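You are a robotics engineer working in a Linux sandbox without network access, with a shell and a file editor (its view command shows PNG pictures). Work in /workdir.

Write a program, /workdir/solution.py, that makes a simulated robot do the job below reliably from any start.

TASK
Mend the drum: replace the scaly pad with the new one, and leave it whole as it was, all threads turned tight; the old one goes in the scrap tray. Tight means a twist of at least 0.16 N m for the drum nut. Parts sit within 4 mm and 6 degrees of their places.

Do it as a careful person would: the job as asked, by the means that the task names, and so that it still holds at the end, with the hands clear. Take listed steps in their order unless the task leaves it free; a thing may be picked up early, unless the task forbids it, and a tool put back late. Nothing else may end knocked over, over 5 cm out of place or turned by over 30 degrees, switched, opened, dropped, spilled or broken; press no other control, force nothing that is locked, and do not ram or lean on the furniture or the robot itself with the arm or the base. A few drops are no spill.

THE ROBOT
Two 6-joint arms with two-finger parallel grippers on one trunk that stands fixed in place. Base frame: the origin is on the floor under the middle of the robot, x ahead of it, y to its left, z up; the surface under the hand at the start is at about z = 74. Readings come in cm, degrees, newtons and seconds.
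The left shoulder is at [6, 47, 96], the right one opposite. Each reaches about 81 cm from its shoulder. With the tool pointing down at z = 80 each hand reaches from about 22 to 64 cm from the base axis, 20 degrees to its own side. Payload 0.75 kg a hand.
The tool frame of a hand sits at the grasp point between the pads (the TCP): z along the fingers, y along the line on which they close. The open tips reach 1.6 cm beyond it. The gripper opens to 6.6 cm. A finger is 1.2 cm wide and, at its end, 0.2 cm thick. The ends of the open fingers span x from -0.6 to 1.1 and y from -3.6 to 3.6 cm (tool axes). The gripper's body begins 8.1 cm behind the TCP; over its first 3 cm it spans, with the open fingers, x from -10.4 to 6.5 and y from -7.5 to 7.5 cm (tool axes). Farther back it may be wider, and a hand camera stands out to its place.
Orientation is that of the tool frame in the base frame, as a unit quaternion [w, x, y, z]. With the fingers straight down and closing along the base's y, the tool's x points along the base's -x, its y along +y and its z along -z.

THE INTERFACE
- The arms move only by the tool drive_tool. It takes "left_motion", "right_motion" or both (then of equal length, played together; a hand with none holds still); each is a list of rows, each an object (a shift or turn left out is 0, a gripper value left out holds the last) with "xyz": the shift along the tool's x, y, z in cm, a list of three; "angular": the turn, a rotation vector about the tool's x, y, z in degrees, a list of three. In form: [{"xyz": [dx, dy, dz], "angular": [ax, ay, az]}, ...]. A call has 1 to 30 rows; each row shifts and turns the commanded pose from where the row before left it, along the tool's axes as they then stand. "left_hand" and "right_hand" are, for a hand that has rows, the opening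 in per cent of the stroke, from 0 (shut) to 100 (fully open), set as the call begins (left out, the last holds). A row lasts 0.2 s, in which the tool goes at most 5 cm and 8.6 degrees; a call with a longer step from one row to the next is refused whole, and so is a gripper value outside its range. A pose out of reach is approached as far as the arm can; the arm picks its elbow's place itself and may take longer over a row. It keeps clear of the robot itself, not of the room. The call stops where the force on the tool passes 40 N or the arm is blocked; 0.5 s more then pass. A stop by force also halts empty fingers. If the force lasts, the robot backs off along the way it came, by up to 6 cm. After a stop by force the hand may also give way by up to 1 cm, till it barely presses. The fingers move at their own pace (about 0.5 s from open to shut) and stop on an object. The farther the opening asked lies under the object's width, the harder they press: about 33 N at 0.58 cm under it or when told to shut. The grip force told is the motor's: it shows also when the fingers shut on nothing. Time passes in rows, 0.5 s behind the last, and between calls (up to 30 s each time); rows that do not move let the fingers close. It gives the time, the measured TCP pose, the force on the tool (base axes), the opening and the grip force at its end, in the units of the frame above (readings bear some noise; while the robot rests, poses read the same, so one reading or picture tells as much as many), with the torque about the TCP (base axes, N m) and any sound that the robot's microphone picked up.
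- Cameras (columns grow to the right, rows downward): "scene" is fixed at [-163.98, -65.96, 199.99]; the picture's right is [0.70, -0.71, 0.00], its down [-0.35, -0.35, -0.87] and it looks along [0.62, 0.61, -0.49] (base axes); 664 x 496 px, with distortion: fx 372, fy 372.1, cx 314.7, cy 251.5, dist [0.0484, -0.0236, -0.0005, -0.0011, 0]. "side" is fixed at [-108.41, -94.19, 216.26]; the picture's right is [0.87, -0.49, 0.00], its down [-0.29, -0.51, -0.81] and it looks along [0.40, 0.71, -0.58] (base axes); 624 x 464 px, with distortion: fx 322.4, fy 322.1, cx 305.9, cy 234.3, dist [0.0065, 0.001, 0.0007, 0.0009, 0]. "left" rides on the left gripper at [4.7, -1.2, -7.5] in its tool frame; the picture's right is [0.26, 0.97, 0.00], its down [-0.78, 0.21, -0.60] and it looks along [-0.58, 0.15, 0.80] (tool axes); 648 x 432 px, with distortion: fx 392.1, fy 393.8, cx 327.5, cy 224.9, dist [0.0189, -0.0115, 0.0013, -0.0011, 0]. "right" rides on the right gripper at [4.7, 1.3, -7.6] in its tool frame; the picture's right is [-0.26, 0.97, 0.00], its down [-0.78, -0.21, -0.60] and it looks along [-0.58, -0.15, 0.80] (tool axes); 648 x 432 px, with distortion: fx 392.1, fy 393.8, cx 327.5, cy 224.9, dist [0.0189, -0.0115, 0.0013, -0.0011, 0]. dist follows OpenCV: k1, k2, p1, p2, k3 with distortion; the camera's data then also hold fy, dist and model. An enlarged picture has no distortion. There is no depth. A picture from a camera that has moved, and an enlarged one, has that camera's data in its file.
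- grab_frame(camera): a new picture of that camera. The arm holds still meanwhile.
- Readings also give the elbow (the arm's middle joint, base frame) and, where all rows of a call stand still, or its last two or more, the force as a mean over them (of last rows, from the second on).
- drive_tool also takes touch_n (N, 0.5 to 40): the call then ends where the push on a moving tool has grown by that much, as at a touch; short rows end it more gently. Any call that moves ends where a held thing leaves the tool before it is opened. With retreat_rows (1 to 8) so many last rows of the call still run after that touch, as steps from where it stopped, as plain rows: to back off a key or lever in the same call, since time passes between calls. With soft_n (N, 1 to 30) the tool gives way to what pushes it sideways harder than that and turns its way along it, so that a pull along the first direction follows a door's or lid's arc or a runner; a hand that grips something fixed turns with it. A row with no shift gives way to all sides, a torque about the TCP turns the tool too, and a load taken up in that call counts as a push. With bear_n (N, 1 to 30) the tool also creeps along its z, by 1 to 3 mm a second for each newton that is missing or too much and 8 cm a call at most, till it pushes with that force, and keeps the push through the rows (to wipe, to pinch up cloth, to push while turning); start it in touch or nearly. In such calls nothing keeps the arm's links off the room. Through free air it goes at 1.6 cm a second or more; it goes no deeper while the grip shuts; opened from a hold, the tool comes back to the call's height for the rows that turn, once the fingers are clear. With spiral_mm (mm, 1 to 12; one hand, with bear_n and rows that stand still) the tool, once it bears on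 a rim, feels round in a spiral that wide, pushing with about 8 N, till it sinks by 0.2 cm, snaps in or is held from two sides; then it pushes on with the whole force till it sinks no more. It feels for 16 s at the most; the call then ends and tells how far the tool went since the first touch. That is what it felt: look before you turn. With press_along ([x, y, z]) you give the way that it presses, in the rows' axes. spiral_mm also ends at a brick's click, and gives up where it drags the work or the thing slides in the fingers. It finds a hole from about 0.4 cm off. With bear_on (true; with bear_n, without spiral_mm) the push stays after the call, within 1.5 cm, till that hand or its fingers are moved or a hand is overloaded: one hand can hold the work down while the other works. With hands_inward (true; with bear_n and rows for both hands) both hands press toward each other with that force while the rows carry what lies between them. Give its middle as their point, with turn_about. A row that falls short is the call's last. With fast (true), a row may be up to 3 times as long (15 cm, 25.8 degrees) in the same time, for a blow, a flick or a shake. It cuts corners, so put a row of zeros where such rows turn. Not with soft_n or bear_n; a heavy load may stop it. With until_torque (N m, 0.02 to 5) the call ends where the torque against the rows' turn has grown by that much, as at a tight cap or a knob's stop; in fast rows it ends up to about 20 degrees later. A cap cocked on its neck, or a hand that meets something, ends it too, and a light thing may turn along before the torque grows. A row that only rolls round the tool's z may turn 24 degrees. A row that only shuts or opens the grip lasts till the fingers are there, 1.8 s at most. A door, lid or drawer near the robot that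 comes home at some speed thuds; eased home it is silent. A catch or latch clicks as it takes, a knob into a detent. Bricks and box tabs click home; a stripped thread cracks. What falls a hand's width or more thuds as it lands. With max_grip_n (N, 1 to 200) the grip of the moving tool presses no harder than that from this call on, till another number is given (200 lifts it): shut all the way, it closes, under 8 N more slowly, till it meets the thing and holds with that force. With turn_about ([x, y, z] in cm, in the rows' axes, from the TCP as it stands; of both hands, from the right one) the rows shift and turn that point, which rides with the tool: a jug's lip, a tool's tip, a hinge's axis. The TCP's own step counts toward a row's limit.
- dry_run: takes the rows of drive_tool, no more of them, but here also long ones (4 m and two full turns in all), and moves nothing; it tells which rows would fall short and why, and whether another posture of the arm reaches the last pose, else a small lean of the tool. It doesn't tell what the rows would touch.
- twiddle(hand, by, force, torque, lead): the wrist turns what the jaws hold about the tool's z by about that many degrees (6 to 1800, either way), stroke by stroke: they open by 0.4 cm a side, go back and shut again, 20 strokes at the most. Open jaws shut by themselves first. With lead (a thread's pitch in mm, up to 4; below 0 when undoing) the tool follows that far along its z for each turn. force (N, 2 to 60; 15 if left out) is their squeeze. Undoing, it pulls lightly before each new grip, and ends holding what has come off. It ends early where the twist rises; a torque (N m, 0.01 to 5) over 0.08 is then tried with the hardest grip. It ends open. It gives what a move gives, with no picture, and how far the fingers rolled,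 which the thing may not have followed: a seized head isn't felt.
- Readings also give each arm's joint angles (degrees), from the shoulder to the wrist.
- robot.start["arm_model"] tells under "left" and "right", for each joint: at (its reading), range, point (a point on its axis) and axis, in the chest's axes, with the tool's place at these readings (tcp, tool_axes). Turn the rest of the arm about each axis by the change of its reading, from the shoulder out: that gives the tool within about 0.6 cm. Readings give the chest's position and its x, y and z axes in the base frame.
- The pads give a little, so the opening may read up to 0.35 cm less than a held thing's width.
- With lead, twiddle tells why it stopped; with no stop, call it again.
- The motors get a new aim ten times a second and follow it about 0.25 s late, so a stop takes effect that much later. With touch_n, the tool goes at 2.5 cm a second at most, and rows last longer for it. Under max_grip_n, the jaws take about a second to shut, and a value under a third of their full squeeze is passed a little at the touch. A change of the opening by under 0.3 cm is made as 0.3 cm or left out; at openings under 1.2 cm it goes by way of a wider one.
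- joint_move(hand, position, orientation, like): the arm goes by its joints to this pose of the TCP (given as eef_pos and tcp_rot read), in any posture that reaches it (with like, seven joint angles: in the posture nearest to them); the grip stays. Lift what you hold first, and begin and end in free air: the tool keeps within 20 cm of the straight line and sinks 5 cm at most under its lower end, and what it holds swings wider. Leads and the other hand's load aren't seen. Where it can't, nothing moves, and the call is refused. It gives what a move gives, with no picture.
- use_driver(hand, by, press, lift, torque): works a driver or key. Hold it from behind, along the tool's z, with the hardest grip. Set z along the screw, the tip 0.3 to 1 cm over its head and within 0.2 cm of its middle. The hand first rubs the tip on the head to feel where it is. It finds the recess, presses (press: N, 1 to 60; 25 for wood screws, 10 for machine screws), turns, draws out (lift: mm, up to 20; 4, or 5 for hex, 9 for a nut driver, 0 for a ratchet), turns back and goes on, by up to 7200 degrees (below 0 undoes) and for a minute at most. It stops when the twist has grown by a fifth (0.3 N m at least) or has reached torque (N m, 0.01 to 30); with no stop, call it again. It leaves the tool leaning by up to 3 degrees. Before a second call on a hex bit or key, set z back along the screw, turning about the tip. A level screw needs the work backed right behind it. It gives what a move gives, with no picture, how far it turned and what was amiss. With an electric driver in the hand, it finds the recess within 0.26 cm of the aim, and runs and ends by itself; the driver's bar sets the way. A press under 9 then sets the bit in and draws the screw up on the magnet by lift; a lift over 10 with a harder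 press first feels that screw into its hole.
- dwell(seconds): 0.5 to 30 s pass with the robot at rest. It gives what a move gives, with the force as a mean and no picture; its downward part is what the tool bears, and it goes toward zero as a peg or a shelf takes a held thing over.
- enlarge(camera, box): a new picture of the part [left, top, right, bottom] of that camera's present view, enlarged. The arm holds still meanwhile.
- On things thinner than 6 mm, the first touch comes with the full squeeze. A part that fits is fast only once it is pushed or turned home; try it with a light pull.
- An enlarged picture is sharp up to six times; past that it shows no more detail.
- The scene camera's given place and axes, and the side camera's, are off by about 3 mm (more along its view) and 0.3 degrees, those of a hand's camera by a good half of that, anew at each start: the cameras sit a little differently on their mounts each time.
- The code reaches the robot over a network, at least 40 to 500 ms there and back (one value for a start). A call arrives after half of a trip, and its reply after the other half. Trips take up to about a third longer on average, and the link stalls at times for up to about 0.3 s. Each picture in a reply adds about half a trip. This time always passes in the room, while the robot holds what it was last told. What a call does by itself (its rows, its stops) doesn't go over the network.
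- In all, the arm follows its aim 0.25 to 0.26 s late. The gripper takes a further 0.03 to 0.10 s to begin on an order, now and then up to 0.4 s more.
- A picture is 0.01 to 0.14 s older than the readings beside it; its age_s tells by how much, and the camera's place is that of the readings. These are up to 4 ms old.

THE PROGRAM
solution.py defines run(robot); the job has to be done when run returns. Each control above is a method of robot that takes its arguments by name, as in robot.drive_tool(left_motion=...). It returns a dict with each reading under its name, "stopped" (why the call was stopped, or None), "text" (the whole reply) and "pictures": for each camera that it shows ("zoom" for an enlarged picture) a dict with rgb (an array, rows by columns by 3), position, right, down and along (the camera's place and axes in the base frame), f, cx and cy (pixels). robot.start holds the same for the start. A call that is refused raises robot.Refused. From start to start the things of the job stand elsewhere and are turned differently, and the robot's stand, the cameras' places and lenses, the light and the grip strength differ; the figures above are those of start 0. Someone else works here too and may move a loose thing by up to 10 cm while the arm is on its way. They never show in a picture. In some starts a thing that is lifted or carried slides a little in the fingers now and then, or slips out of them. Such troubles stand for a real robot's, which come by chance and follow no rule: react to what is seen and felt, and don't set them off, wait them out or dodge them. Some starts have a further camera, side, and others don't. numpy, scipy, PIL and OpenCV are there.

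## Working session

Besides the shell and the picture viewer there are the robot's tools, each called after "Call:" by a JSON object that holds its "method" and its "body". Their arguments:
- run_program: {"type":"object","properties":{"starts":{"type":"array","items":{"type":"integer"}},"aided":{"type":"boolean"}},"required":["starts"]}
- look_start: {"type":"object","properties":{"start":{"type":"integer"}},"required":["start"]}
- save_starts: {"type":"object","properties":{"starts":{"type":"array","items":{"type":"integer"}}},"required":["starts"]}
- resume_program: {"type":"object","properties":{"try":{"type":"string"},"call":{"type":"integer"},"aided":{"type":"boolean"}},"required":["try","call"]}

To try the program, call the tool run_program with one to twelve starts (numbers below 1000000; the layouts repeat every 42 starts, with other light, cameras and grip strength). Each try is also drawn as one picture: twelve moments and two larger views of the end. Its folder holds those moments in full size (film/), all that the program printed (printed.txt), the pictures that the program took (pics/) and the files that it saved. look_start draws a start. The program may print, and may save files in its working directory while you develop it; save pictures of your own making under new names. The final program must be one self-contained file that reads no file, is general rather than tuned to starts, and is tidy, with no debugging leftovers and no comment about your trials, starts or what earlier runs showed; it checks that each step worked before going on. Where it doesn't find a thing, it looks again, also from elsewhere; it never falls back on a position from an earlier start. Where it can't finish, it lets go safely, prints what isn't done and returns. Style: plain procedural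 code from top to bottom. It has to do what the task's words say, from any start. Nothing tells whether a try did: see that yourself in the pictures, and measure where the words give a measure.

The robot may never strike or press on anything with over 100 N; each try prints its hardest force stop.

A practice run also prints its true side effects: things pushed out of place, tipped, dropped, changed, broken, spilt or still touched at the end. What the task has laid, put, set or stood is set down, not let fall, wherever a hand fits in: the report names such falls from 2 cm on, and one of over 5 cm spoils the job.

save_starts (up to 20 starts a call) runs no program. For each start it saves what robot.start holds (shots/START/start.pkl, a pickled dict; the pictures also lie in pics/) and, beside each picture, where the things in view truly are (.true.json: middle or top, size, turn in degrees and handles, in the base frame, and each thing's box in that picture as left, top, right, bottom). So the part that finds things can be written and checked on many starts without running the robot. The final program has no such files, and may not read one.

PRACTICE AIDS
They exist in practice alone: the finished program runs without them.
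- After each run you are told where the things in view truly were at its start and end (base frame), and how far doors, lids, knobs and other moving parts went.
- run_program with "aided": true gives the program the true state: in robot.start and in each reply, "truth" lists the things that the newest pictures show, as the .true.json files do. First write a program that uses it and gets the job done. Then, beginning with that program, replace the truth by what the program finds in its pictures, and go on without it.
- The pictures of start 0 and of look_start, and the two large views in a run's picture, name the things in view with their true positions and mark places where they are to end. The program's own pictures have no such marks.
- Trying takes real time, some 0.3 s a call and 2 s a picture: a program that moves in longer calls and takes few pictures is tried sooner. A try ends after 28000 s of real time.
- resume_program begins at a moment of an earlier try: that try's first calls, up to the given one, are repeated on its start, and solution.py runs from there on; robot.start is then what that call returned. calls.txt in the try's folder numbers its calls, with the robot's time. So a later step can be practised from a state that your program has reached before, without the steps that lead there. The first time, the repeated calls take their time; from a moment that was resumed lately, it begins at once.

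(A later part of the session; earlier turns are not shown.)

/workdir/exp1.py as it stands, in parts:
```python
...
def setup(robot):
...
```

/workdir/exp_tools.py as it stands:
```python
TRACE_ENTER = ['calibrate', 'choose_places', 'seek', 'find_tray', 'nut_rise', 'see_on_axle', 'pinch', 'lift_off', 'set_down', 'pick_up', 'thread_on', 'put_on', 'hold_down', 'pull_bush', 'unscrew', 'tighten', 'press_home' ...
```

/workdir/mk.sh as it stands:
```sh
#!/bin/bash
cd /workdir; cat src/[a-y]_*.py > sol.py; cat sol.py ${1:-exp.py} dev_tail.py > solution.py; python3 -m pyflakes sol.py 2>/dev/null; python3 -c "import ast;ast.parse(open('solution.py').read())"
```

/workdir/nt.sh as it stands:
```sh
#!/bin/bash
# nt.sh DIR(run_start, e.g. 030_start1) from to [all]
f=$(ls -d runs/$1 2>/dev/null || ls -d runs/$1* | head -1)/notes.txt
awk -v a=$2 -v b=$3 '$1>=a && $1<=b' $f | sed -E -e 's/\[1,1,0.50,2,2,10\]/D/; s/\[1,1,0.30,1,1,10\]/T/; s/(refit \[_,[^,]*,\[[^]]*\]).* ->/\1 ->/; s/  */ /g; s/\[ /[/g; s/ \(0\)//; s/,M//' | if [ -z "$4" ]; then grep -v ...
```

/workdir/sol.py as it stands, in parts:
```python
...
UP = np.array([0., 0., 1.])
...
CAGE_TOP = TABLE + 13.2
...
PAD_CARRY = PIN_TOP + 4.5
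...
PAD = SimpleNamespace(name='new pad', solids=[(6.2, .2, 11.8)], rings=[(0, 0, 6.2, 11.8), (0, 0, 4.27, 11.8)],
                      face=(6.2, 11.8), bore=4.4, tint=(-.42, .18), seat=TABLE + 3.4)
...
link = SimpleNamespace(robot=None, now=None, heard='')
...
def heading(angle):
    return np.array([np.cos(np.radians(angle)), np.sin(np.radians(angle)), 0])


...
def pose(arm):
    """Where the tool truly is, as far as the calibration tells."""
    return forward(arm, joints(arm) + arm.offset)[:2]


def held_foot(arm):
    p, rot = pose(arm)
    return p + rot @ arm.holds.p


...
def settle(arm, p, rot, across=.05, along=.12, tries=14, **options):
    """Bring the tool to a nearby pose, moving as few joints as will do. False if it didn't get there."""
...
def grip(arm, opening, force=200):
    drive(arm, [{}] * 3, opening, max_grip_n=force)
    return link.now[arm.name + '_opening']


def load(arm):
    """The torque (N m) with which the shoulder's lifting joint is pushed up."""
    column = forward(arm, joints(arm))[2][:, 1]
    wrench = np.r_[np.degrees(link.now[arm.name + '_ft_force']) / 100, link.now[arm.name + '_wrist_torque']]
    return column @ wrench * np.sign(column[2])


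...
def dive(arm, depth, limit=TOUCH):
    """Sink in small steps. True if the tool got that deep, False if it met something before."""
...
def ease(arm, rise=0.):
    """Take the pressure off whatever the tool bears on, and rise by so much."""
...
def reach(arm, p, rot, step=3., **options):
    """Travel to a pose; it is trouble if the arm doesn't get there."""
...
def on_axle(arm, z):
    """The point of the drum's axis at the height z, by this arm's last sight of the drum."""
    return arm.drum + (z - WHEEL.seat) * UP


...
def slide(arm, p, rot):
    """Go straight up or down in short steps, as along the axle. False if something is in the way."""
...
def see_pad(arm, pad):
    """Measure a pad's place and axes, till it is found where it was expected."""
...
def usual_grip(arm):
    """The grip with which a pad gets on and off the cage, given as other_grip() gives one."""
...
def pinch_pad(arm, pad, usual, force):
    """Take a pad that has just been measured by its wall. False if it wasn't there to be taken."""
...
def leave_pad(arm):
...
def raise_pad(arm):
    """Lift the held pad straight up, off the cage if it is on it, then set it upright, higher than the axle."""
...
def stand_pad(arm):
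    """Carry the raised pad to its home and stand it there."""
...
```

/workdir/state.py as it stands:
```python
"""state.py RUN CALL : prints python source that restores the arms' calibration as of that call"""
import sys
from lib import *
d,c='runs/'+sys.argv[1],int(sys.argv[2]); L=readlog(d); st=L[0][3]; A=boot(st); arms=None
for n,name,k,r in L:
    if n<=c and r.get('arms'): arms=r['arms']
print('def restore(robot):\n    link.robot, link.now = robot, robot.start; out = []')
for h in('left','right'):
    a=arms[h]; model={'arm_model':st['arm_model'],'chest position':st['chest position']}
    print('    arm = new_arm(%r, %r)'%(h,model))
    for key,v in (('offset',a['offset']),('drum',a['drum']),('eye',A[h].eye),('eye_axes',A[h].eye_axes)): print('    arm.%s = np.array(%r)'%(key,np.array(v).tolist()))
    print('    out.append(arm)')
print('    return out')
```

```bash
cd /workdir && cat src/f_parts.py src/g_fallen.py
```

```text
# ---------------------------------------------------------------- handling the wheel and the small parts

def on_axle(arm, z):
    """The point of the drum's axis at the height z, by this arm's last sight of the drum."""
    return arm.drum + (z - WHEEL.seat) * UP


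def off_axle(arm, point):
    return np.linalg.norm((point - arm.drum)[:2])


def working(arm, place, swing=0):
    return pointing(bearing(arm, place) + swing, PITCH)


def note_drum(arm, wheel):
    """Take the axle's place, at the height of its thread, from a close sight of the wheel."""
    arm.drum = wheel.p + 5.5 * (wheel.rot[:, 2] - UP)


def see_on_axle(arm, part):
    """Measure the drum from close above. Gives the wheel if the part is on the axle, else None."""
    shape = stack([], ORDER[1:ORDER.index(part) + 1])
    for attempt in range(3):
        go_over(arm, on_axle(arm, PIN_TOP + 5 + 3 * attempt), working(arm, arm.drum), opening=STROKE)
        view = look(arm)
        wheel = locate(view, WHEEL, arm.drum, 2.5, ON_DRUM, shape)
        if wheel and abs(wheel.p[2] - WHEEL.seat) < 1:
            note_drum(arm, wheel)
            foot = on_axle(arm, part.seat + NUT_RUN / 2 * (part is NUT))
            return wheel if part is WHEEL or has_colour(view, part, foot) else None
    if part is not WHEEL:
        raise Trouble('the drum could not be measured')


def hover(arm, part, foot, rot):
    """Stand with the open fingers just over a part."""
    p = foot + (part.pinch + 1.5) * UP - rot @ PINCH
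    reach(arm, p, rot, 1.5, opening=part.width + 2)
    settle(arm, p, rot, .2, .5, 3)


def close_on(arm, part, foot, axes=UPRIGHT, width=None):
    (p, rot), width = pose(arm), width or part.width
    if abs(grip(arm, 0) - width) > .35:
        raise Trouble('the fingers did not close on the %s as they should' % part.name)
    arm.holds = SimpleNamespace(part=part, p=rot.T @ (foot - p) * [1, 0, 1], rot=rot.T @ axes, least=width - .6)


def pinch(arm, part, foot, axes, rot):
    """Come down on a part from just over it and grip it."""
    settle(arm, foot + part.pinch * UP - rot @ PINCH, rot, .08, .12, 8)
    close_on(arm, part, foot, axes)


def see_held(arm, view):
    """Measure how the part sits in the fingers, and mark what it hides in the view."""
    held = arm.holds
    shifts = [view.rot @ [x, 0, z] for x in (-.3, 0, .3) for z in (-.3, 0, .3, .6)]
    found = refit(view, held.part, view.tcp + view.rot @ held.p, view.rot @ held.rot, IN_HAND, shifts)
    if found:
        held.p, held.rot = view.rot.T @ (found.p - view.tcp), view.rot.T @ found.rot
    rims = [circle(0, 0, radius, z, 24)[0] for radius, low, high in held.part.solids for z in (low, high)]
    cover(view, view.tcp + (held.p + np.vstack(rims) @ held.rot.T) @ view.rot.T, 5)


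def carrying(arm, foot):
    """The tool's pose at which the held part stands upright with its foot at the given place."""
    rot = working(arm, foot)
    rot = turn(np.degrees(np.cross(rot @ arm.holds.rot[:, 2], UP))) @ rot
    return foot - rot @ arm.holds.p, rot


def slide(arm, p, rot):
    """Go straight up or down in short steps, as along the axle. False if something is in the way."""
    start = pose(arm)[0][2]
    for z in np.linspace(start, p[2], int(np.ceil(abs(p[2] - start) / 1.4)) + 1)[1:]:
        travel(arm, at_height(p, z), rot, .7)
        settle(arm, at_height(p, z), rot, .15, .5, 2)
        if abs(load(arm)) > 2.5 * TOUCH:
            return False
    return True


def go_up(arm, height):
    p, rot = pose(arm)
    reach(arm, p + height * UP, rot, 1.)


def open_on(arm, gap):
    """Open the fingers by so much."""
    part = arm.holds.part
    part.place, arm.holds = held_foot(arm), None
    grip(arm, part.width + gap)


def let_go(arm):
    ease(arm)
    open_on(arm, 2)
    go_up(arm, 4)


def see_wheel_below(arm):
    """With a part in the hand, measure that part and the wheel under it."""
    view, part = look(arm), arm.holds.part
    see_held(arm, view)
    return part is not WHEEL and locate(view, WHEEL, arm.drum, 1.5, ON_DRUM, stack([], ORDER[1:ORDER.index(part)]))


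def lift_off(arm):
    """Draw the held part up off the axle."""
    part = arm.holds.part
    foot = at_height(arm.drum, PIN_TOP - part.mouth + .8)
    p, rot = pose(arm)
    if part is NUT:
        slide(arm, p + 1.2 * UP, rot)
        wheel = see_wheel_below(arm)
        if wheel and wheel.p[2] > arm.drum[2] + .55:
            slide(arm, p, rot)
            raise Trouble('the nut is still on its thread')
    if not slide(arm, at_height(p, (foot - rot @ arm.holds.p)[2]), rot):
        raise Trouble('the %s sticks on the axle' % part.name)
    reach(arm, *carrying(arm, at_height(foot, PIN_TOP + 3.5)))
    see_held(arm, look(arm))


def set_down(arm):
    """Stand the held part on its place on the table."""
    part = arm.holds.part
    go_over(arm, *carrying(arm, part.home + 4 * UP))
    see_held(arm, look(arm))
    reach(arm, *carrying(arm, part.home + 1.2 * UP), 1.)
    if dive(arm, 2.5):
        raise Trouble('the %s did not meet the table' % part.name)
    let_go(arm)


def clearance(arm, p, rot, taken=None):
    """How far the hand at this pose stays off the drum, the robot's own stand and the pads that it isn't to take."""
    points = p + HAND @ rot.T
    bodies = [(arm.drum, 7, WHEEL.seat), (arm.drum, 1.5, PIN_TOP)]
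    bodies += [(pad.place, pad.face[0], pad.place[2] + pad.face[1]) for pad in (PAD, OLD_PAD) if pad is not taken]
    gaps = [np.maximum(np.linalg.norm((points - centre)[:, :2], axis=1) - radius, points[:, 2] - top)
            for centre, radius, top in bodies]
    return np.min(gaps + [np.maximum(points[:, 0] - STAND[0], points[:, 2] - STAND[1])])


def handy(arm, part, swing=0):
    """Whether there is room to pick a standing part up in the usual way."""
    return off_axle(arm, part.place) > 12 and clearance(arm, part.place + 2 * UP, working(arm, part.place, swing)) > 1


def clear_way(arm, part):
    """Tool axes that keep the open fingers off the parts next to this one."""
    def room(swing):
        side = (part.width / 2 + 1.5) * heading(bearing(arm, part.place) + swing + 90)
        return handy(arm, part, swing), min(1.5, *[np.linalg.norm(part.place + way * side - other.place) - other.face[0]
                                                   for other in ORDER if other is not part for way in (-1, 1)])

    return working(arm, part.place, max((0, 30, -30, 60, -60, 90), key=room))


def pick_up(arm, part):
    """Find a part that is off the drum, stand it up on a free place if need be, and lift it."""
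    for _ in range(10):
        if part.fallen or not handy(arm, part):
            found = hunt(arm, part)
            part.place = found.p
            part.fallen = found.rot[2, 2] < .8 or not handy(arm, part)
            if part.fallen:
                rescue(arm, part, found)
                continue
        view = view_from(arm, part.place + part.face[1] * UP, PITCH, 13 + part.face[0])
        found = locate(view, part, part.place, 3)
        if not found or np.linalg.norm(found.p - part.place) > 1.2:
            part.place, part.fallen = found.p if found else part.place, not found
            continue
        part.place = found.p
        rot = clear_way(arm, part)
        hover(arm, part, found.p, rot)
        if refit(look(arm), part, found.p, found.rot, ON_TABLE, []):
            pinch(arm, part, found.p, found.rot, rot)
            reach(arm, *carrying(arm, part.place + 4 * UP), 1.)
            see_held(arm, look(arm))
            return
    raise Trouble('the %s could not be picked up' % part.name)


def thread_on(arm):
    """Get the hole of the held part over the axle's tip."""
    part = arm.holds.part
    for number, shift in enumerate(ROUND_ABOUT):
        if number % 5 == 0:
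            go_over(arm, *carrying(arm, on_axle(arm, PIN_TOP + 3.5)))
            wheel = see_wheel_below(arm)
            if wheel:
                note_drum(arm, wheel)
            reach(arm, *carrying(arm, on_axle(arm, PIN_TOP - part.mouth + 1.)), 1.)
        aim = on_axle(arm, PIN_TOP - part.mouth + .4) + part.catch * turn(bearing(arm, arm.drum) * UP) @ shift
        settle(arm, *carrying(arm, aim), .05, .2, 8)
        if dive(arm, held_foot(arm)[2] - aim[2] + 1.):
            return
        ease(arm, aim[2] - held_foot(arm)[2] + .1)
    raise Trouble('the %s did not go onto the axle' % part.name)


def put_on(arm, height):
    """Thread the held part onto the axle and work it down till its foot rests at that height."""
    thread_on(arm)
    for shift in ROUND_ABOUT[:10]:
        rest_at = on_axle(arm, height) + .15 * shift
        settle(arm, *carrying(arm, at_height(rest_at, held_foot(arm)[2])), .07, .4, 3)
        if held_foot(arm)[2] < rest_at[2] + 1 or slide(arm, *carrying(arm, rest_at + .5 * UP)):
            dive(arm, 1.5)
        if held_foot(arm)[2] < rest_at[2] - .7:
            break
        if held_foot(arm)[2] < rest_at[2] + .45:
            return
        ease(arm, .2)
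    raise Trouble('the %s does not come to rest on its seat' % arm.holds.part.name)


# ---------------------------------------------------------------- parts that have fallen

def length(part):
    return part.solids[-1][2]


def blobs(view, part, centre, radius):
    """Places on the level plane through centre where something of the part's size and colour stands out."""
    size = part.face[0]
    places, colours, free = plan(view, centre, radius + 3 * size, size / 5)
    inner = cv2.GaussianBlur(colours, (0, 0), 3)
    contrast = np.log((inner + 4) / (cv2.medianBlur(np.uint8(colours), 27) + 4.))
    contrast = contrast.min(2) if part is BUSH else np.linalg.norm(contrast - contrast.mean(2, keepdims=True), axis=2)
    score = contrast * np.exp(-.5 * ((tint(inner) - part.tint) ** 2).sum(2) / .3 ** 2)
    score *= free & (np.linalg.norm(places - centre, axis=2) < radius)
    peaks = (score == cv2.dilate(score, np.ones((11, 11)))) & (score > max(.03, .4 * score.max()))
    return places[peaks][np.argsort(-score[peaks])[:3]]


def right_way_round(views, fits):
    """The bush is a cap. Turn the first fit end for end if the dark hole doesn't show at its foot."""
    holes, facings = [0], []
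    for view, found in zip(views, fits):
        ray = view.eye - found.p
        facings.append(found.rot[:, 2] @ ray / np.linalg.norm(ray))
        size = 2 * int(.4 * view.focal[0] / np.linalg.norm(ray)) + 1
        shade = 2 * np.log(cv2.GaussianBlur(view.image.mean(2), (0, 0), 1.5) + 4)
        dips = cv2.morphologyEx(shade, cv2.MORPH_BLACKHAT, cv2.getStructuringElement(cv2.MORPH_ELLIPSE, (size, size)))
        end = project(view, found.p + length(BUSH) * found.rot[:, 2] * (facings[-1] > 0))
        holes.append((abs(facings[-1]) > .2) * sample(dips, end + size / 12 * ROUND_ABOUT[None, :, :2]).max())
    found = fits[0]
    if (max(holes) > .5) == (max(facings, key=abs) > 0):
        found.p, found.rot = found.p + length(BUSH) * found.rot[:, 2], found.rot @ turn([180, 0, 0])
    return found


def examine(arm, part, middle, floors):
    """Look at a blob enlarged, from three sides. Gives the part's foot and axes, or None if it isn't that."""
    views = []
    for swing in (0, -35, 35):
        views.append(zoom(arm, view_from(arm, middle, 0, 41, swing), middle, 6))
        seen = blobs(views[-1], part, middle, 2.5)
        if not len(seen):
            return None
        middle = views[-1].blob = seen[0]
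    half = length(part) / 2
    ways = [(UPRIGHT, half)] + [(turn([180, 0, 0]), half)] * (part is not COLLAR)
    ways += [(turn([0, 0, yaw]) @ turn([0, 90, 0]), part.face[0]) for yaw in range(0, 360, 30)]
    best, most = None, 0
    for floor in floors:
        for rot, height in ways:
            fits = []
            for view in views:
                centre = view.eye + (view.blob - view.eye) * (floor + height - view.eye[2]) / (view.blob - view.eye)[2]
                fits.append(fit([view], part, centre - half * rot[:, 2], rot, ON_TABLE, (20, 14, 9, 6, 4, 3, 2)))
                rot = fits[-1].rot
            merit = sum(found.merit for found in fits)
            if merit > most and np.ptp([found.p for found in fits], axis=0).max() < 1.5:
                best, most = fits, merit
    return best and (right_way_round(views, best) if part is BUSH else best[0])


def in_reach(arm, place, margin):
    return np.linalg.norm((place - arm.shoulder)[:2]) < 60 + margin and STAND[0] - margin < place[0] < 60 + margin


def hunt(arm, part):
    """Search ever farther round the place where a part was last, and first on the wheel if that was near."""
    if part is WHEEL:
        return search(arm, part, at_height(part.place, TABLE), 13)
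    areas = [(arm.drum, 7.5, [WHEEL.seat + WHEEL.face[1]])] if off_axle(arm, part.place) < 12 else []
    areas += [(part.place + 11 * shift, 16, [TABLE, BOARD]) for shift in ROUND_ABOUT[np.r_[0:5, 8:12, 6:8, 12:14]]]
    tried = []
    for place, radius, floors in areas:
        gaze = at_height(place, floors[0] + 1)
        if not in_reach(arm, gaze, 5):
            continue
        for middle in blobs(view_from(arm, gaze, -10, 40), part, gaze, radius):
            if in_reach(arm, middle, 1) and all(np.linalg.norm(middle - other) > 1 for other in tried):
                tried.append(middle)
                found = examine(arm, part, middle, floors)
                if found:
                    return found
    raise Trouble('the %s was not found' % part.name)


def grasps(arm, point, axis):
    """Ways to take a part that has this axis, those first that tip it farthest toward upright: the
    hand's heading, and its pitch at taking and at leaving."""
    if abs(axis[2]) < .5:
        top = np.degrees(np.arctan2(axis[1], axis[0]))
        raising, lowering, by_ends, tips = [top], [top + 180], [top + 90, top - 90], (70, 55)
    else:
        raising = lowering = [bearing(arm, point) + side * swing for swing in (90, 60, 120, 30, 0, 150) for side in (1, -1)]
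        by_ends, tips = [], [88] if axis[2] < 0 else []
    ways = []
    for tip in tips:
        ways += [(yaw, 46 - tip, 46) for yaw in raising] + [(yaw, tip - 42, -42) for yaw in lowering]
    for yaws in (raising + lowering, by_ends):
        ways += [(yaw, pitch, pitch) for pitch in (0, 25, -20, 40, -35) for yaw in yaws]
    return ways


def rescue_route(arm, part, point, axis):
    """The hand's poses down to a part that is to be gripped at point, and down to its free place."""
    start = pose(arm)
    above = part.home + 11 * UP, pointing(bearing(arm, part.home), 0)
    height = part.pinch if axis[2] > .5 else part.face[0]
    for yaw, first, last in grasps(arm, point, axis):
        take = pointing(yaw, first)
        p, back = point - take @ PINCH, -take[:, 2]
        to_part = [start, (at_height(p + 7 * back, start[0][2]), take), (p + 7 * back, take), (p + 2.5 * back, take), (p, take)]
        if min(clearance(arm, *step) for step in to_part) < 1:
            continue
        for side in (90, -90):
            leave = pointing(bearing(arm, part.home) + side, last)
            to_home = [above, (above[0], leave), (part.home + (height + 1.5) * UP - leave @ PINCH, leave)]
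            if can_go(arm, to_part + to_part[::-1] + to_home) and clearance(arm, *to_home[-1]) > 1:
                return to_part, to_home
    raise Trouble('the %s lies where it cannot be gripped' % part.name)


def rescue(arm, part, found):
    """Bring a part that lies askew or in a tight spot to a free place, and tip it toward upright on the way."""
    height = part.pinch if found.rot[2, 2] > .5 else length(part) / 2 - .15 * (found.rot[2, 2] < -.5)
    point = found.p + height * found.rot[:, 2]
    choose_places(arm, [part], 8)
    crowded = min(np.linalg.norm((point - other)[:2]) for other in (arm.drum, PAD.place, OLD_PAD.place)) < 20
    above = at_height(point, PIN_TOP + 4 if crowded else TABLE + 13)
    for pitch in sorted(range(-40, 61, 5), key=abs):
        rot = pointing(bearing(arm, point), pitch)
        if 27 < stretch(arm, above, rot) < 56:
            break
    go_over(arm, above, rot, opening=part.width + 2)
    to_part, to_home = rescue_route(arm, part, point, found.rot[:, 2])
    for p, rot in to_part[1:-1]:
        reach(arm, p, rot, 1.5)
    view = look(arm)
    found = refit(blurred(view), part, found.p, found.rot, ON_TABLE, .5 * ROUND_ABOUT[1:14])
    if found:
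        found = refit(view, part, found.p, found.rot, ON_TABLE, []) or found
        settle(arm, found.p + height * found.rot[:, 2] - rot @ PINCH, rot, .1, .12, 8)
        close_on(arm, part, found.p, width=length(part) if abs(rot[:, 1] @ found.rot[:, 2]) > .7 else None)
    for p, rot in to_part[2::-1]:
        reach(arm, p, rot, 1.5)
    if found:
        go_over(arm, *to_home[0])
        for p, rot in to_home[1:]:
            reach(arm, p, rot, 1.5)
        dive(arm, 3.)
        let_go(arm)
        for p, rot in to_home[1::-1]:
            reach(arm, p, rot, 1.5)
```

```bash
cd /workdir && cat src/h_fasten.py; cat mkexp.py; cat b3.py; cat tmp/swing.py; cat tmp/padtr2.py; cat dev_tail.py
```

```text
# ---------------------------------------------------------------- bush and nut

def hold_down(arm):
    """Press on the wheel with the shut fingers, from the side."""
    yaw = bearing(arm, arm.drum) + 25 * arm.side
    p, rot = arm.drum + 3.5 * UP - 4.9 * heading(yaw), pointing(yaw, 69)
    go_over(arm, p - 9 * heading(yaw) + 3 * UP, rot, opening=0)
    reach(arm, p, rot, 1.5)
    settle(arm, p, rot, .25, .4, 3)
    if dive(arm, 2., 2 * TOUCH):
        raise Trouble('the second hand missed the wheel')


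def withdraw(arm):
    ease(arm, .5)
    p, rot = pose(arm)
    reach(arm, p - 10 * rot[:, 2], rot)
    rest(arm)


def pull_bush(arm):
    """Pull the bush off its pin while the other hand keeps the drum in its nest."""
    foot = on_axle(arm, BUSH.seat)
    try:
        hold_down(arm.mate)
        hover(arm, BUSH, foot, working(arm, foot))
        pinch(arm, BUSH, foot, UPRIGHT, working(arm, foot))
        link.heard = ''
        for _ in range(14):
            heave(arm, .5)
            if 'pop' in link.heard or held_foot(arm)[2] > foot[2] + 1:
                break
        lift_off(arm)
    finally:
        withdraw(arm.mate)


def press_home(arm):
    """Push the bush down till it snaps in."""
    for _ in range(20):
        if 'snap' in link.heard:
            return
        if load(arm) > 6 * TOUCH:
            break
        heave(arm, -.4)
    raise Trouble('the bush does not snap in')


def roll(arm, angle, lead=0., per_row=24, **options):
    """Turn the hand clockwise about its own axis, and follow a thread of that lead."""
    count = int(abs(angle) / per_row) + 1
    return drive(arm, [{'xyz': [0, 0, lead * angle / 360 / count], 'angular': [0, 0, angle / count]}] * count, **options)


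def wound(arm):
    """How far the wrist is turned clockwise."""
    return -arm.side * joints(arm)[5]


def twist(arm):
    """The torque (N m) against a clockwise turn."""
    return -pose(arm)[1][:, 2] @ link.now[arm.name + '_wrist_torque']


def nut_rise(arm):
    """How far the nut stands above its seat, seen at a slant."""
    for swing in (0, 20, -20):
        view = view_from(arm, on_axle(arm, NUT.seat + 1), 15, 17, swing)
        wheel = locate(view, WHEEL, arm.drum, 2, ON_DRUM, stack([], [COLLAR, NUT]))
        if wheel:
            seat = wheel.p + (NUT.seat - WHEEL.seat) * wheel.rot[:, 2]
            fits = [fit([view], NUT, seat + up * UP, wheel.rot, ON_AXLE, (5, 3, 2)) for up in np.arange(0, 1, .2)]
            nut = max(fits, key=lambda found: found.merit)
            if nut.support > FAIR and has_colour(view, NUT, nut.p):
                return nut.p[2] - seat[2]
    raise Trouble('the nut is not seen on the axle')


def over_nut(arm, up):
    reach(arm, on_axle(arm, NUT.seat + up + 3.6), working(arm, arm.drum), 1.5, opening=NUT.width + 1.6)
    reach(arm, on_axle(arm, NUT.seat + up + 2.), pointing(bearing(arm, arm.drum), 0), 1.)


def grip_nut(arm, up, angle):
    """Grip the nut from straight above, with the wrist wound to the given angle."""
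    roll(arm, angle - wound(arm))
    rot = pose(arm)[1]
    rot = turn(np.degrees(np.cross(rot[:, 2], -UP))) @ rot
    settle(arm, on_axle(arm, NUT.seat + up + 1.7), rot, .12, .2, 6)
    close_on(arm, NUT, on_axle(arm, NUT.seat + up))


def leave_nut(arm):
    roll(arm, -wound(arm))
    reach(arm, on_axle(arm, PIN_TOP + 3), working(arm, arm.drum), 1.5)


def unscrew(arm):
    """Turn the nut till it rests on the end of the thread."""
    up = nut_rise(arm)
    for _ in range(3):
        over_nut(arm, up)
        for _ in range(max(2, int(np.ceil((NUT_RUN - up) / THREAD * 360 / 300 + 1.8)))):
            grip_nut(arm, up, 150)
            roll(arm, -300, THREAD)
            open_on(arm, 1.6)
            up = min(up + THREAD * 300 / 360, NUT_RUN)
        leave_nut(arm)
        up = nut_rise(arm)
        if up > NUT_RUN - .2:
            return
    raise Trouble('the nut does not come up the thread')


def turn_tight(arm, idle):
    """Turn the gripped nut on in small steps while it resists. True once it has taken the twist asked for."""
    firm = 0
    for step in range(12):
        extra = twist(arm) - idle
        firm += extra > TIGHT
        if firm == 3 or firm == 2 and extra > TIGHT + .08 or extra > 2 * TIGHT:
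            return True
        if extra < .04 and step > 2 or wound(arm) > 160:
            break
        roll(arm, 3.5, THREAD)
    return firm > 1


def run_down(arm, up):
    """Turn the nut down its thread, stroke by stroke. True once it is tight."""
    free_twists = [.07] * 3
    for _ in range(12):
        grip_nut(arm, up, -150)
        tight = False
        for _ in range(20):
            fast, before, idle = up > 2.5 * THREAD, wound(arm), np.median(free_twists)
            done = roll(arm, min(120 - before, 100 if fast else 15), THREAD, 24 if fast else 15, until_torque=.2)
            up -= THREAD * (wound(arm) - before) / 360
            if done and twist(arm) < idle + .07:
                free_twists.append(twist(arm))
            else:
                tight = turn_tight(arm, idle)
            if tight or wound(arm) > 112:
                break
        open_on(arm, 1.6)
        if tight:
            return True
    return False


def tighten(arm):
    if not see_on_axle(arm, NUT):
        raise Trouble('the nut is not on the axle')
    up = nut_rise(arm)
    over_nut(arm, up)
    tight = run_down(arm, up)
    leave_nut(arm)
    if not tight:
        raise Trouble('the nut does not get tight')
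    if nut_rise(arm) > .3:
        raise Trouble('the nut jams above its seat')
"""mkexp.py RUN CALL body.py : experiment that restores arms and parts as of that call"""
import sys,subprocess
from lib import *
run,c,body=sys.argv[1],int(sys.argv[2]),sys.argv[3]
src=subprocess.run(['python3','state.py',run,str(c)],capture_output=True,text=True).stdout
L=readlog('runs/'+run); T={}; first={}
for n,name,k,r in L:
    if n<=c:
        for t in r.get('truth') or []:
            if 'centre' in t: T[t['name']]=t; first.setdefault(t['name'],t)
ax=first['scaly pad']['centre']
s='def setup(robot):\n    left, right = restore(robot); left.mate, right.mate = right, left\n    worker = min((left, right), key=lambda arm: np.linalg.norm(arm.drum - arm.shoulder))\n'
for v,p in (('WHEEL',WHEEL),('COLLAR',COLLAR),('NUT',NUT),('BUSH',BUSH),('PAD',PAD),('OLD_PAD',OLD_PAD)):
    t=T.get(p.name); pl=[t['centre'][0],t['centre'][1],t['foot_top_z'][0]] if t else [ax[0],ax[1],p.seat]
    s+='    %s.place = %s.home = np.array(%r, float); %s.fallen = %s.missed = False; %s.axes = UPRIGHT\n'%(v,v,pl,v,v,v)
s+='    return left, right, worker\n'
open('exp1.py','w').write(open('exp_tools.py').read()+src+s+open(body).read()); print(s)
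print(subprocess.run(['./mk.sh','exp1.py'],capture_output=True,text=True))
def experiment(robot):
    left, right, worker = setup(robot)
    OLD_PAD.home = at_height(right.drum + [-.5, -26.5, 0], 75.6); OLD_PAD.fallen = True; OLD_PAD.place = at_height(right.drum + [0, -8, 0], PAD_CARRY)
    persist(scrap_pad, right)
import sys, glob, pickle, numpy as np
from scipy.spatial.transform import Rotation
np.set_printoptions(precision=2, suppress=True)
def recs(d):
    f=open(d+'/log.pkl','rb')
    while True:
        try: yield pickle.load(f)
        except EOFError: return
def tp(r):
    w,x,y,z=r['left_tcp_rot']; return np.array(r['left_eef_pos']),Rotation.from_quat([x,y,z,w]).as_matrix()
for run in sys.argv[1:]:
  for d in sorted(glob.glob('runs/%s_start*'%run)):
    T={}; st=0; out=[]
    for n,name,k,r in recs(d):
        for t in r.get('truth') or []: T[t['name']]=t
        if 'fit_pad' not in r['where'] or name!='drive_tool': continue
        p,R=tp(r); t=T['new pad']; c=np.array(t['centre'])
        fwd=R[:,2]*[1,1,0]; fwd/=np.linalg.norm(fwd); side=np.cross([0,0,1],fwd); rel=np.array([(c-p)@fwd,(c-p)@side,(c-p)[2]])
        if st==0 and 'pinch_pad' in r['where'] and 'grip' not in r['where']: rel0=rel
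        if st==0 and 'pinch_pad' in r['where'] and 'grip' in r['where']:
            st=1; pitch=np.degrees(np.arccos(-R[2,2])); out.append('pitch %.0f rel0 %s grip %s op %.2f'%(pitch,rel0,rel-rel0,r['left_opening']))
        elif st==1 and c[2]>100: st=2; out.append('up %s t%d g%.1f'%(rel-rel0,t['tilt'],r['left_grip_force']))
        elif st==2 and c[2]<96.5: st=3; out.append('down %s t%d off %s'%(rel-rel0,t['tilt'],(c-T['drum cage']['centre'])[:2])); 
        elif st==3 and ('grip' in r['where']): out.append('end z %.1f'%c[2]); break
    print(d[5:].replace('_start','/'),' | '.join(out))
import sys, pickle, numpy as np
d,a,b=sys.argv[1],int(sys.argv[2]),int(sys.argv[3])
f=open('runs/'+d+'/log.pkl','rb'); h='left'; T={}
while True:
    try: n,nm,k,r=pickle.load(f)
    except EOFError: break
    for t in r.get('truth') or []: T[t['name']]=t
    if a<=n<=b and h+'_opening' in r:
        p,c=T['new pad'],T['drum cage']
        print(n,r['where'][-2:],r[h+'_eef_pos'],r[h+'_opening'],r[h+'_grip_force'],r[h+'_ft_force'],'pad',p['centre'],p['tilt'],p.get('foot_top_z'),'cage',c['centre'],c['tilt'])


# ======== development wrapper ========
import pickle, time, functools, os
np.set_printoptions(precision=2, suppress=True, linewidth=200)
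class Log:
    def __init__(s, robot):
        s.robot = robot; s.n = 0; s.start = robot.start; s.Refused = robot.Refused; s.truth = {}
        s.f = open('log.pkl', 'wb'); s.put(0, 'start', {}, robot.start)
    def put(s, n, name, k, r):
        d = dict(r)
        if 'pictures' in d:
            d['pictures'] = {c: dict(p, rgb=cv2.imencode('.png', p['rgb'])[1]) for c, p in d['pictures'].items()}
        if name in ('grab_frame', 'enlarge') and hasattr(link, 'arms'):
            d['arms'] = {a.name: dict(offset=a.offset, eye=getattr(a, 'eye', None), drum=a.drum, drum_axes=a.drum_axes, holds=a.holds and dict(vars(a.holds), part=a.holds.part.name)) for a in link.arms}
        d['where'] = list(STACK)
        pickle.dump((n, name, k, d), s.f); s.f.flush()
        for t in r.get('truth') or []: s.truth[t['name']] = t
    def __getattr__(s, name):
        f = getattr(s.robot, name)
        def g(**k):
            s.n += 1
            r = f(**k); s.put(s.n, name, k, r)
            ex = [l for l in r['text'].split('\n') if l.startswith(('heard', 'stopped')) or 'out of reach' in l]
            if ex: note('!!', [e[:170] for e in ex])
            return r
        return g
STACK = []
NOTES = open('notes.txt', 'w')
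def short(x):
    if isinstance(x, SimpleNamespace):
        if hasattr(x, 'support'): return '<%s t%s seen %.2f sup %.2f>' % (x.p, np.round(np.degrees(x.rot[:2, 2]), 1), x.seen, x.support)
        return getattr(x, 'name', '_')
    if isinstance(x, (list, tuple)): return '[' + ','.join(short(y) for y in x) + ']'
    if isinstance(x, np.ndarray) and x.size > 6: return 'M'
    if isinstance(x, (float, np.floating)): return '%.2f' % x
    return str(x)
def note(*a):
    NOTES.write('%4d %6.1f %s%s\n' % (link.robot.n, link.now['clock'], ' ' * len(STACK), ' '.join(x if isinstance(x, str) else short(x) if not isinstance(x, list) else str(x) for x in a))); NOTES.flush()
def trace(name, enter=False, after=None):
    f = globals()[name]
    @functools.wraps(f)
    def g(*a, **k):
        if enter: note('>', name, short(a))
        STACK.append(name); n0 = link.robot.n
        try: r = f(*a, **k)
        except Trouble as e:
            STACK.pop(); note('x', name, repr(e)); raise
        STACK.pop(); note(name, '' if enter else short(a), '->', short(r), '(%d)' % (link.robot.n - n0), after(r, *a) if after else '')
        return r
    globals()[name] = g
def tru(name):
    t = link.robot.truth.get(name)
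    return '%s %s t%s' % (name, t['centre'], t['tilt']) if t else ''
def miss(r, arm, p, rot, *a):
    P, R = pose(arm); return 'miss %s %s' % (P - p, np.round(turn_vector(R @ rot.T), 1))
for n in TRACE_ENTER:
    if n in globals(): trace(n, True)
trace('locate', after=lambda r, v, part, *a: tru(part.name)); trace('refit', after=lambda r, v, part, *a: tru(getattr(part, 'name', '')))
trace('roll', after=lambda r, arm, *a: 'j5 %.0f twist %.2f load %.1f %s' % (wound(arm), twist(arm), load(arm), pose(arm)[0])); trace('see_held', after=lambda r, arm, *a: '%s %s' % (arm.holds.p, np.round(np.degrees(arm.holds.rot[:2, 2]), 1)))
trace('locate_pad', after=lambda r, v, part, *a: tru(part.name)); trace('settle', after=miss); trace('travel', after=miss); trace('grip', after=lambda r, arm, *a: link.now[arm.name + '_grip_force'])
trace('dive', after=lambda r, arm, *a: '%s load %.1f' % (pose(arm)[0], load(arm))); trace('ease', after=lambda r, arm, *a: '%s load %.1f' % (pose(arm)[0], load(arm)))
trace('fit_offsets', after=lambda r, arms: ' '.join('%s %s' % (a.offset, a.drum) for a in arms) + ' maxres %.1f' % abs(r[6 * len(arms):]).max())
_run = globals().get('run'); _new_arm = new_arm
def new_arm(*a):
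    arm = _new_arm(*a); link.arms = [x for x in getattr(link, 'arms', []) if x.name != arm.name] + [arm]; return arm
def run(robot):
    log = Log(robot); link.robot = log; link.now = robot.start; t = time.process_time()
    try: (globals().get('experiment') or _run)(log)
    finally: print('calls', log.n, 'clock', link.now['clock'], 'cpu %.0f' % (time.process_time() - t))
```

```bash
cd /workdir && cat > b4.py <<'EOF'
def experiment(robot):
    global wall_grip
    left, right, worker = setup(robot)
    base = wall_grip
    def report(tag, arm, rel0=None):
        t = link.robot.truth['new pad']; p, R = pose(arm); c = np.array(t['centre'])
        fwd = R[:, 2] * [1, 1, 0]; fwd /= np.linalg.norm(fwd); side = np.cross(UP, fwd)
        rel = np.array([(c - p) @ fwd, (c - p) @ side, (c - p)[2]])
        if rel0 is not None: print(tag, rel - rel0, 't', t['tilt'], 'op %.2f g %.1f' % (link.now['left_opening'], link.now['left_grip_force']), end=' | ')
        return rel
    for ahead, force in TRIALS:
        def wall_grip(yaw, pitch, side):
            o, r = base(yaw, pitch, side)
            return o - ahead * heading(yaw), r
        see_pad(left, PAD)
        print('\nahead', ahead, 'force', force, 'pitch %.0f' % np.degrees(np.arccos(-usual_grip(left)[1][2, 2])), end=': ')
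        if not pinch_pad(left, PAD, True, force): continue
        p, rot = pose(left)
        rel0 = report('', left)
        reach(left, p + 7 * UP, rot, 1.); report('up', left, rel0)
        reach(left, p + 16 * UP, rot, 1.5); reach(left, p + 7 * UP, rot, 1.5); report('later', left, rel0)
        reach(left, p + 1.5 * UP, rot, 1.); dive(left, 3); leave_pad(left)
TRIALS = [(0, 3), (.4, 3), (.8, 3), (1.2, 3), (0, 5), (.4, 5), (.8, 5), (.6, 3), (1., 3)]
EOF
grep -n "fit_pad" runs/049_start59/notes.txt | head; grep -n "fit_pad" runs/049_start62/notes.txt | head -3; python3 mkexp.py 049_start59 312 b4.py | tail -3; ./nt.sh 049_start59 305 320
```

```text
364: 312  515.4 > fit_pad [left]
562: 504  867.5 x fit_pad Trouble('the new pad lies where it cannot be gripped')
567: 506  870.8 > fit_pad [left]
574: 508  871.8 x fit_pad Trouble('the new pad lies where it cannot be gripped')
579: 510  875.1 > fit_pad [left]
586: 512  876.2 x fit_pad Trouble('the new pad lies where it cannot be gripped')
591: 514  879.6 > fit_pad [left]
598: 516  880.6 x fit_pad Trouble('the new pad lies where it cannot be gripped')
603: 518  884.0 > fit_pad [left]
610: 520  885.0 x fit_pad Trouble('the new pad lies where it cannot be gripped')
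366: 308  416.8 > fit_pad [left]
484: 420  568.0 fit_pad  -> None (112) 
    return left, right, worker

CompletedProcess(args=['./mk.sh', 'exp1.py'], returncode=0, stdout='', stderr='')
 305 504.6 ease [right] -> None (2) [44.57 -36.83 88.03] load 0.5
 308 510.0 stand_pad -> None (16) 
 311 513.1 locate_pad [_,scaly pad] -> <[41.18 -32.93 75.69] t[-0.3 0.1] seen 1.00 sup 0.93> scaly pad [41.1, -32.7, 81.6] t0
 311 513.1 see_pad -> None (3) 
 311 513.1 scrap_pad -> None (43) 
 314 516.9 locate_pad [_,new pad] -> <[43.69 27.77 75.09] t[-0.3 -0.2] seen 1.00 sup 0.99> new pad [43.5, 27.9, 81.2] t0
 314 516.9 see_pad -> None (2) 
```

Call:
{"method": "resume_program", "body": {"try": "049_start59", "call": 312, "aided": true}}

```text
start 59: the program ran to its end; ended at 946 s after 281 calls; force stops 0; side effects: none; picture: runs/050_start59/film.png
truly, at the start (base frame, cm): new pad middle [43.5, 27.9, 81.2], turned -29.0 degrees; end wheel middle [41.5, -6.0, 90.0], turned -90.0 degrees; drum nut middle [41.5, -6.0, 93.1], turned -90.0 degrees; scaly pad middle [41.5, -6.0, 83.4], turned -90.0 degrees; scrap top [41.0, -32.5, 75.6], turned -90.0 degrees; drum cage middle [41.5, -6.0, 85.5], turned -90.0 degrees; drum kit board middle [37.0, -6.0, 75.5], turned -90.0 degrees; scrap tray middle [41.0, -32.5, 76.9], turned -90.0 degrees
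truly, at the end (base frame, cm): new pad middle [36.4, 29.8, 81.2], turned -62.0 degrees; end wheel middle [48.2, -59.9, 75.4], turned -154.0 degrees; thrust collar middle [37.7, -51.3, 74.5], turned -144.0 degrees; drum nut middle [33.9, -64.5, 74.7], turned -63.0 degrees; scaly pad middle [41.1, -32.7, 81.6], turned -86.0 degrees; scrap top [41.0, -32.5, 75.6], turned -90.0 degrees; scrap tray middle [41.0, -32.5, 76.9], turned -90.0 degrees; drum cage middle [41.5, -6.1, 85.5], turned -90.0 degrees

ahead 0 force 3 pitch 45: up [ 0.64  0.24 -0.2 ] t 6 op 1.86 g 1.5 | later [ 0.66  0.32 -0.32] t 7 op 1.78 g 1.2 | 
ahead 0.4 force 3 pitch 45: up [ 0.78  0.33 -0.43] t 8 op 1.84 g 1.9 | later [ 0.78  0.34 -0.4 ] t 7 op 1.84 g 1.1 | 
ahead 0.8 force 3 pitch 45: up [ 0.58  0.21 -0.28] t 7 op 1.86 g 1.5 | later [ 0.78  0.31 -0.42] t 9 op 1.74 g 1.3 | 
ahead 1.2 force 3 pitch 42: up [0.11 0.12 0.01] t 3 op 1.68 g 2.1 | later [ 0.18  0.21 -0.08] t 3 op 1.64 g 1.1 | 
ahead 0 force 5 pitch 45: up [ 0.15  0.08 -0.07] t 2 op 1.64 g 3.2 | later [ 0.22  0.17 -0.15] t 2 op 1.48 g 2.9 | 
ahead 0.4 force 5 pitch 45: up [ 0.1   0.2  -0.04] t 2 op 1.68 g 2.9 | later [0.24 0.24 0.  ] t 2 op 1.54 g 2.1 | 
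ahead 0.8 force 5 pitch 45: up [ 0.27  0.31 -0.18] t 7 op 1.64 g 4.0 | later [ 0.36  0.19 -0.15] t 7 op 1.48 g 2.9 | 
ahead 0.6 force 3 pitch 45: up [ 0.45  0.35 -0.26] t 6 op 1.78 g 2.0 | later [ 0.45  0.38 -0.23] t 6 op 1.76 g 0.8 | 
ahead 1.0 force 3 pitch 42: up [ 0.53  0.31 -0.39] t 10 op 1.78 g 0.7 | later [ 0.61  0.3  -0.31] t 10 op 1.72 g 1.4 | calls 281 clock 945.7 cpu 4
```

```bash
cd /workdir && cat > b5.py <<'EOF'
def experiment(robot):
    global slide
    left, right, worker = setup(robot)
    def rel(arm):
        t = link.robot.truth['new pad']; p, R = pose(arm); c = np.array(t['centre'])
        fwd = R[:, 2] * [1, 1, 0]; fwd /= np.linalg.norm(fwd); side = np.cross(UP, fwd)
        return np.array([(c - p) @ fwd, (c - p) @ side, (c - p)[2]])
    def report(tag, arm, rel0):
        t = link.robot.truth['new pad']
        print(tag, rel(arm) - rel0, 't', t['tilt'], 'op %.2f' % (link.now['left_opening']), end=' | ')
    for force in TRIALS:
        see_pad(left, PAD)
        print('\nforce', force, 'pitch %.0f' % np.degrees(np.arccos(-usual_grip(left)[1][2, 2])), end=': ')
        if not pinch_pad(left, PAD, True, force): continue
        rel0 = rel(left); arm = left
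        raise_pad(left); report('up', left, rel0)
        offset, rot = arm.holds.level
        reach(arm, on_axle(arm, PAD_CARRY) + offset, rot, 2.)
        reach(arm, on_axle(arm, CAGE_TOP + 1.7) + offset, rot, 1.5)
        settle(arm, on_axle(arm, CAGE_TOP + .7) + offset, rot, .1, .3, 8)
        report('over', left, rel0)
        print('off', (np.array(link.robot.truth['new pad']['centre']) - link.robot.truth['drum cage']['centre'])[:2], end=' loads ')
        ok = True
        for z in np.linspace(CAGE_TOP + .7, PAD.seat + .6, 9)[1:]:
            ok = slide(arm, on_axle(arm, z) + offset, rot); print('%.1f' % load(arm), end=' ')
            if not ok: break
        if ok: dive(arm, 1.5)
        report('end', left, rel0); print('z', link.robot.truth['new pad']['centre'][2], end=' up loads ')
        ease(arm); grip(arm, 0, 3)
        for z in np.linspace(held_foot(arm)[2], CAGE_TOP + 2, 6)[1:]:
            slide(arm, on_axle(arm, z) + offset, rot); print('%.1f' % load(arm), end=' ')
        print('cage', link.robot.truth['drum cage']['centre'], end='')
        raise_pad(arm); stand_pad(arm)
TRIALS = [5, 7, 10, 6, 5, 7]
EOF
python3 mkexp.py 049_start59 312 b5.py | tail -1
```

```text
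CompletedProcess(args=['./mk.sh', 'exp1.py'], returncode=0, stdout='', stderr='')
```

Call:
{"method": "resume_program", "body": {"try": "049_start59", "call": 312, "aided": true}}

```text
start 59: the program ran to its end; ended at 1169 s after 407 calls; force stops 0; side effects: none; picture: runs/051_start59/film.png
truly, at the start (base frame, cm): new pad middle [43.5, 27.9, 81.2], turned -29.0 degrees; end wheel middle [41.5, -6.0, 90.0], turned -90.0 degrees; drum nut middle [41.5, -6.0, 93.1], turned -90.0 degrees; scaly pad middle [41.5, -6.0, 83.4], turned -90.0 degrees; scrap top [41.0, -32.5, 75.6], turned -90.0 degrees; drum cage middle [41.5, -6.0, 85.5], turned -90.0 degrees; drum kit board middle [37.0, -6.0, 75.5], turned -90.0 degrees; scrap tray middle [41.0, -32.5, 76.9], turned -90.0 degrees
truly, at the end (base frame, cm): new pad middle [42.9, 28.4, 81.2], turned -22.0 degrees; end wheel middle [48.2, -59.9, 75.4], turned -154.0 degrees; thrust collar middle [37.7, -51.3, 74.5], turned -144.0 degrees; drum nut middle [33.9, -64.5, 74.7], turned -63.0 degrees; axle bush middle [33.4, -56.7, 74.9], turned -159.0 degrees; scaly pad middle [41.1, -32.7, 81.6], turned -86.0 degrees; scrap top [41.0, -32.5, 75.6], turned -90.0 degrees; scrap tray middle [41.0, -32.5, 76.9], turned -90.0 degrees; drum cage middle [41.5, -6.0, 85.5], turned -90.0 degrees

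force 5 pitch 45: up [ 0.97  0.67 -0.4 ] t 10 op 1.64 | over [ 0.99  0.22 -0.19] t 7 op 1.50 | off [ 0.8 -0.3] loads 3.3 7.8 end [ 0.07 -0.34  1.46] t 7 op 1.96 | z 92.5 up loads -1.3 -1.5 -2.1 -1.2 -0.1 cage [41.5, -6.0, 85.5]
force 7 pitch 45: up [-0.13  0.33 -0.05] t 1 op 1.52 | over [-0.09  0.14 -0.2 ] t 1 op 1.44 | off [-0.1  0.3] loads 2.6 -2.4 0.6 1.1 0.7 1.1 1.3 1.5 end [ 0.25 -0.03 -0.17] t 2 op 1.94 | z 83.5 up loads -0.5 -1.7 -1.9 0.5 -1.1 cage [41.5, -6.0, 85.5]
force 10 pitch 45: up [0.27 0.18 0.03] t 1 op 1.26 | over [ 0.37 -0.12 -0.05] t 1 op 1.16 | off [0.  0.1] loads 1.6 6.1 end [ 0.47 -0.48  0.42] t 5 op 1.24 | z 93.4 up loads -1.1 -1.6 -1.6 -1.4 -1.2 cage [41.5, -6.0, 85.5]
force 6 pitch 45: up [ 0.91  0.58 -0.31] t 8 op 1.56 | over [ 0.93  0.44 -0.49] t 8 op 1.46 | off [ 0.9 -0.2] loads 3.0 6.8 end [ 0.36 -0.43  0.97] t 8 op 1.66 | z 93.1 up loads -0.9 -1.8 -1.7 -1.4 -1.3 cage [41.5, -6.0, 85.5]
force 5 pitch 45: up [ 0.7   0.68 -0.36] t 7 op 1.60 | over [ 0.64  0.22 -0.25] t 5 op 1.48 | off [ 0.6 -0.1] loads 3.3 -1.5 1.2 0.8 1.8 1.7 0.6 1.8 end [ 0.23 -0.12 -0.05] t 2 op 1.92 | z 83.6 up loads -1.4 -2.0 -2.1 -1.3 -1.3 cage [41.5, -6.0, 85.5]
force 7 pitch 45: up [0.11 0.28 0.02] t 1 op 1.36 | over [ 0.08  0.19 -0.21] t 1 op 1.24 | off [0.2 0.2] loads 3.7 -1.6 -1.6 0.8 1.6 1.2 1.3 1.6 end [ 0.1  -0.01 -0.05] t 2 op 1.80 | z 83.5 up loads -1.9 -1.7 -1.2 -1.6 -1.8 cage [41.5, -6.0, 85.5]calls 407 clock 1168.8 cpu 5
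```

```bash
cd /workdir && cat > b5.py <<'EOF'
def experiment(robot):
    global slide
    left, right, worker = setup(robot)
    def rel(arm):
        t = link.robot.truth['new pad']; p, R = pose(arm); c = np.array(t['centre'])
        fwd = R[:, 2] * [1, 1, 0]; fwd /= np.linalg.norm(fwd); side = np.cross(UP, fwd)
        return np.array([(c - p) @ fwd, (c - p) @ side, (c - p)[2]])
    def report(tag, arm, rel0):
        t = link.robot.truth['new pad']
        print(tag, rel(arm) - rel0, 't', t['tilt'], 'op %.2f' % (link.now['left_opening']), end=' | ')
    for force, how in TRIALS:
        see_pad(left, PAD)
        print('\nforce', force, how, 'pitch %.0f' % np.degrees(np.arccos(-usual_grip(left)[1][2, 2])), end=': ')
        if not pinch_pad(left, PAD, True, force): continue
        rel0 = rel(left); arm = left
        raise_pad(left)
        offset, rot = arm.holds.level
        reach(arm, on_axle(arm, PAD_CARRY) + offset, rot, 2.)
        reach(arm, on_axle(arm, CAGE_TOP + 1.7) + offset, rot, 1.5)
        settle(arm, on_axle(arm, CAGE_TOP + .7) + offset, rot, .1, .3, 8)
        report('over', left, rel0)
        print('off', (np.array(link.robot.truth['new pad']['centre']) - link.robot.truth['drum cage']['centre'])[:2], end=' ')
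        d = dive(arm, 2.); print('dive', d, '%.1f' % (held_foot(arm)[2] - CAGE_TOP), 'load %.1f' % load(arm), end=' ')
        grip(arm, *how); report('soft', left, rel0)
        ok = True
        for z in np.linspace(held_foot(arm)[2], PAD.seat + .6, 8)[1:]:
            ok = slide(arm, on_axle(arm, z) + offset, rot); print('%.1f' % load(arm), end=' ')
            if not ok: break
        if ok: dive(arm, 1.5)
        report('end', left, rel0); print('z', link.robot.truth['new pad']['centre'][2], end=' ')
        ease(arm); grip(arm, 0, 4)
        slide(arm, on_axle(arm, CAGE_TOP + 2) + offset, rot)
        raise_pad(arm); stand_pad(arm)
TRIALS = [(10, (0, 3)), (10, (1.7, 10)), (14, (0, 3)), (14, (1.7, 14)), (10, (0, 3)), (10, (1.7, 10)), (8, (0, 3)), (8, (1.7, 8))]
EOF
python3 mkexp.py 049_start59 312 b5.py | tail -1
```

```text
CompletedProcess(args=['./mk.sh', 'exp1.py'], returncode=0, stdout='', stderr='')
```

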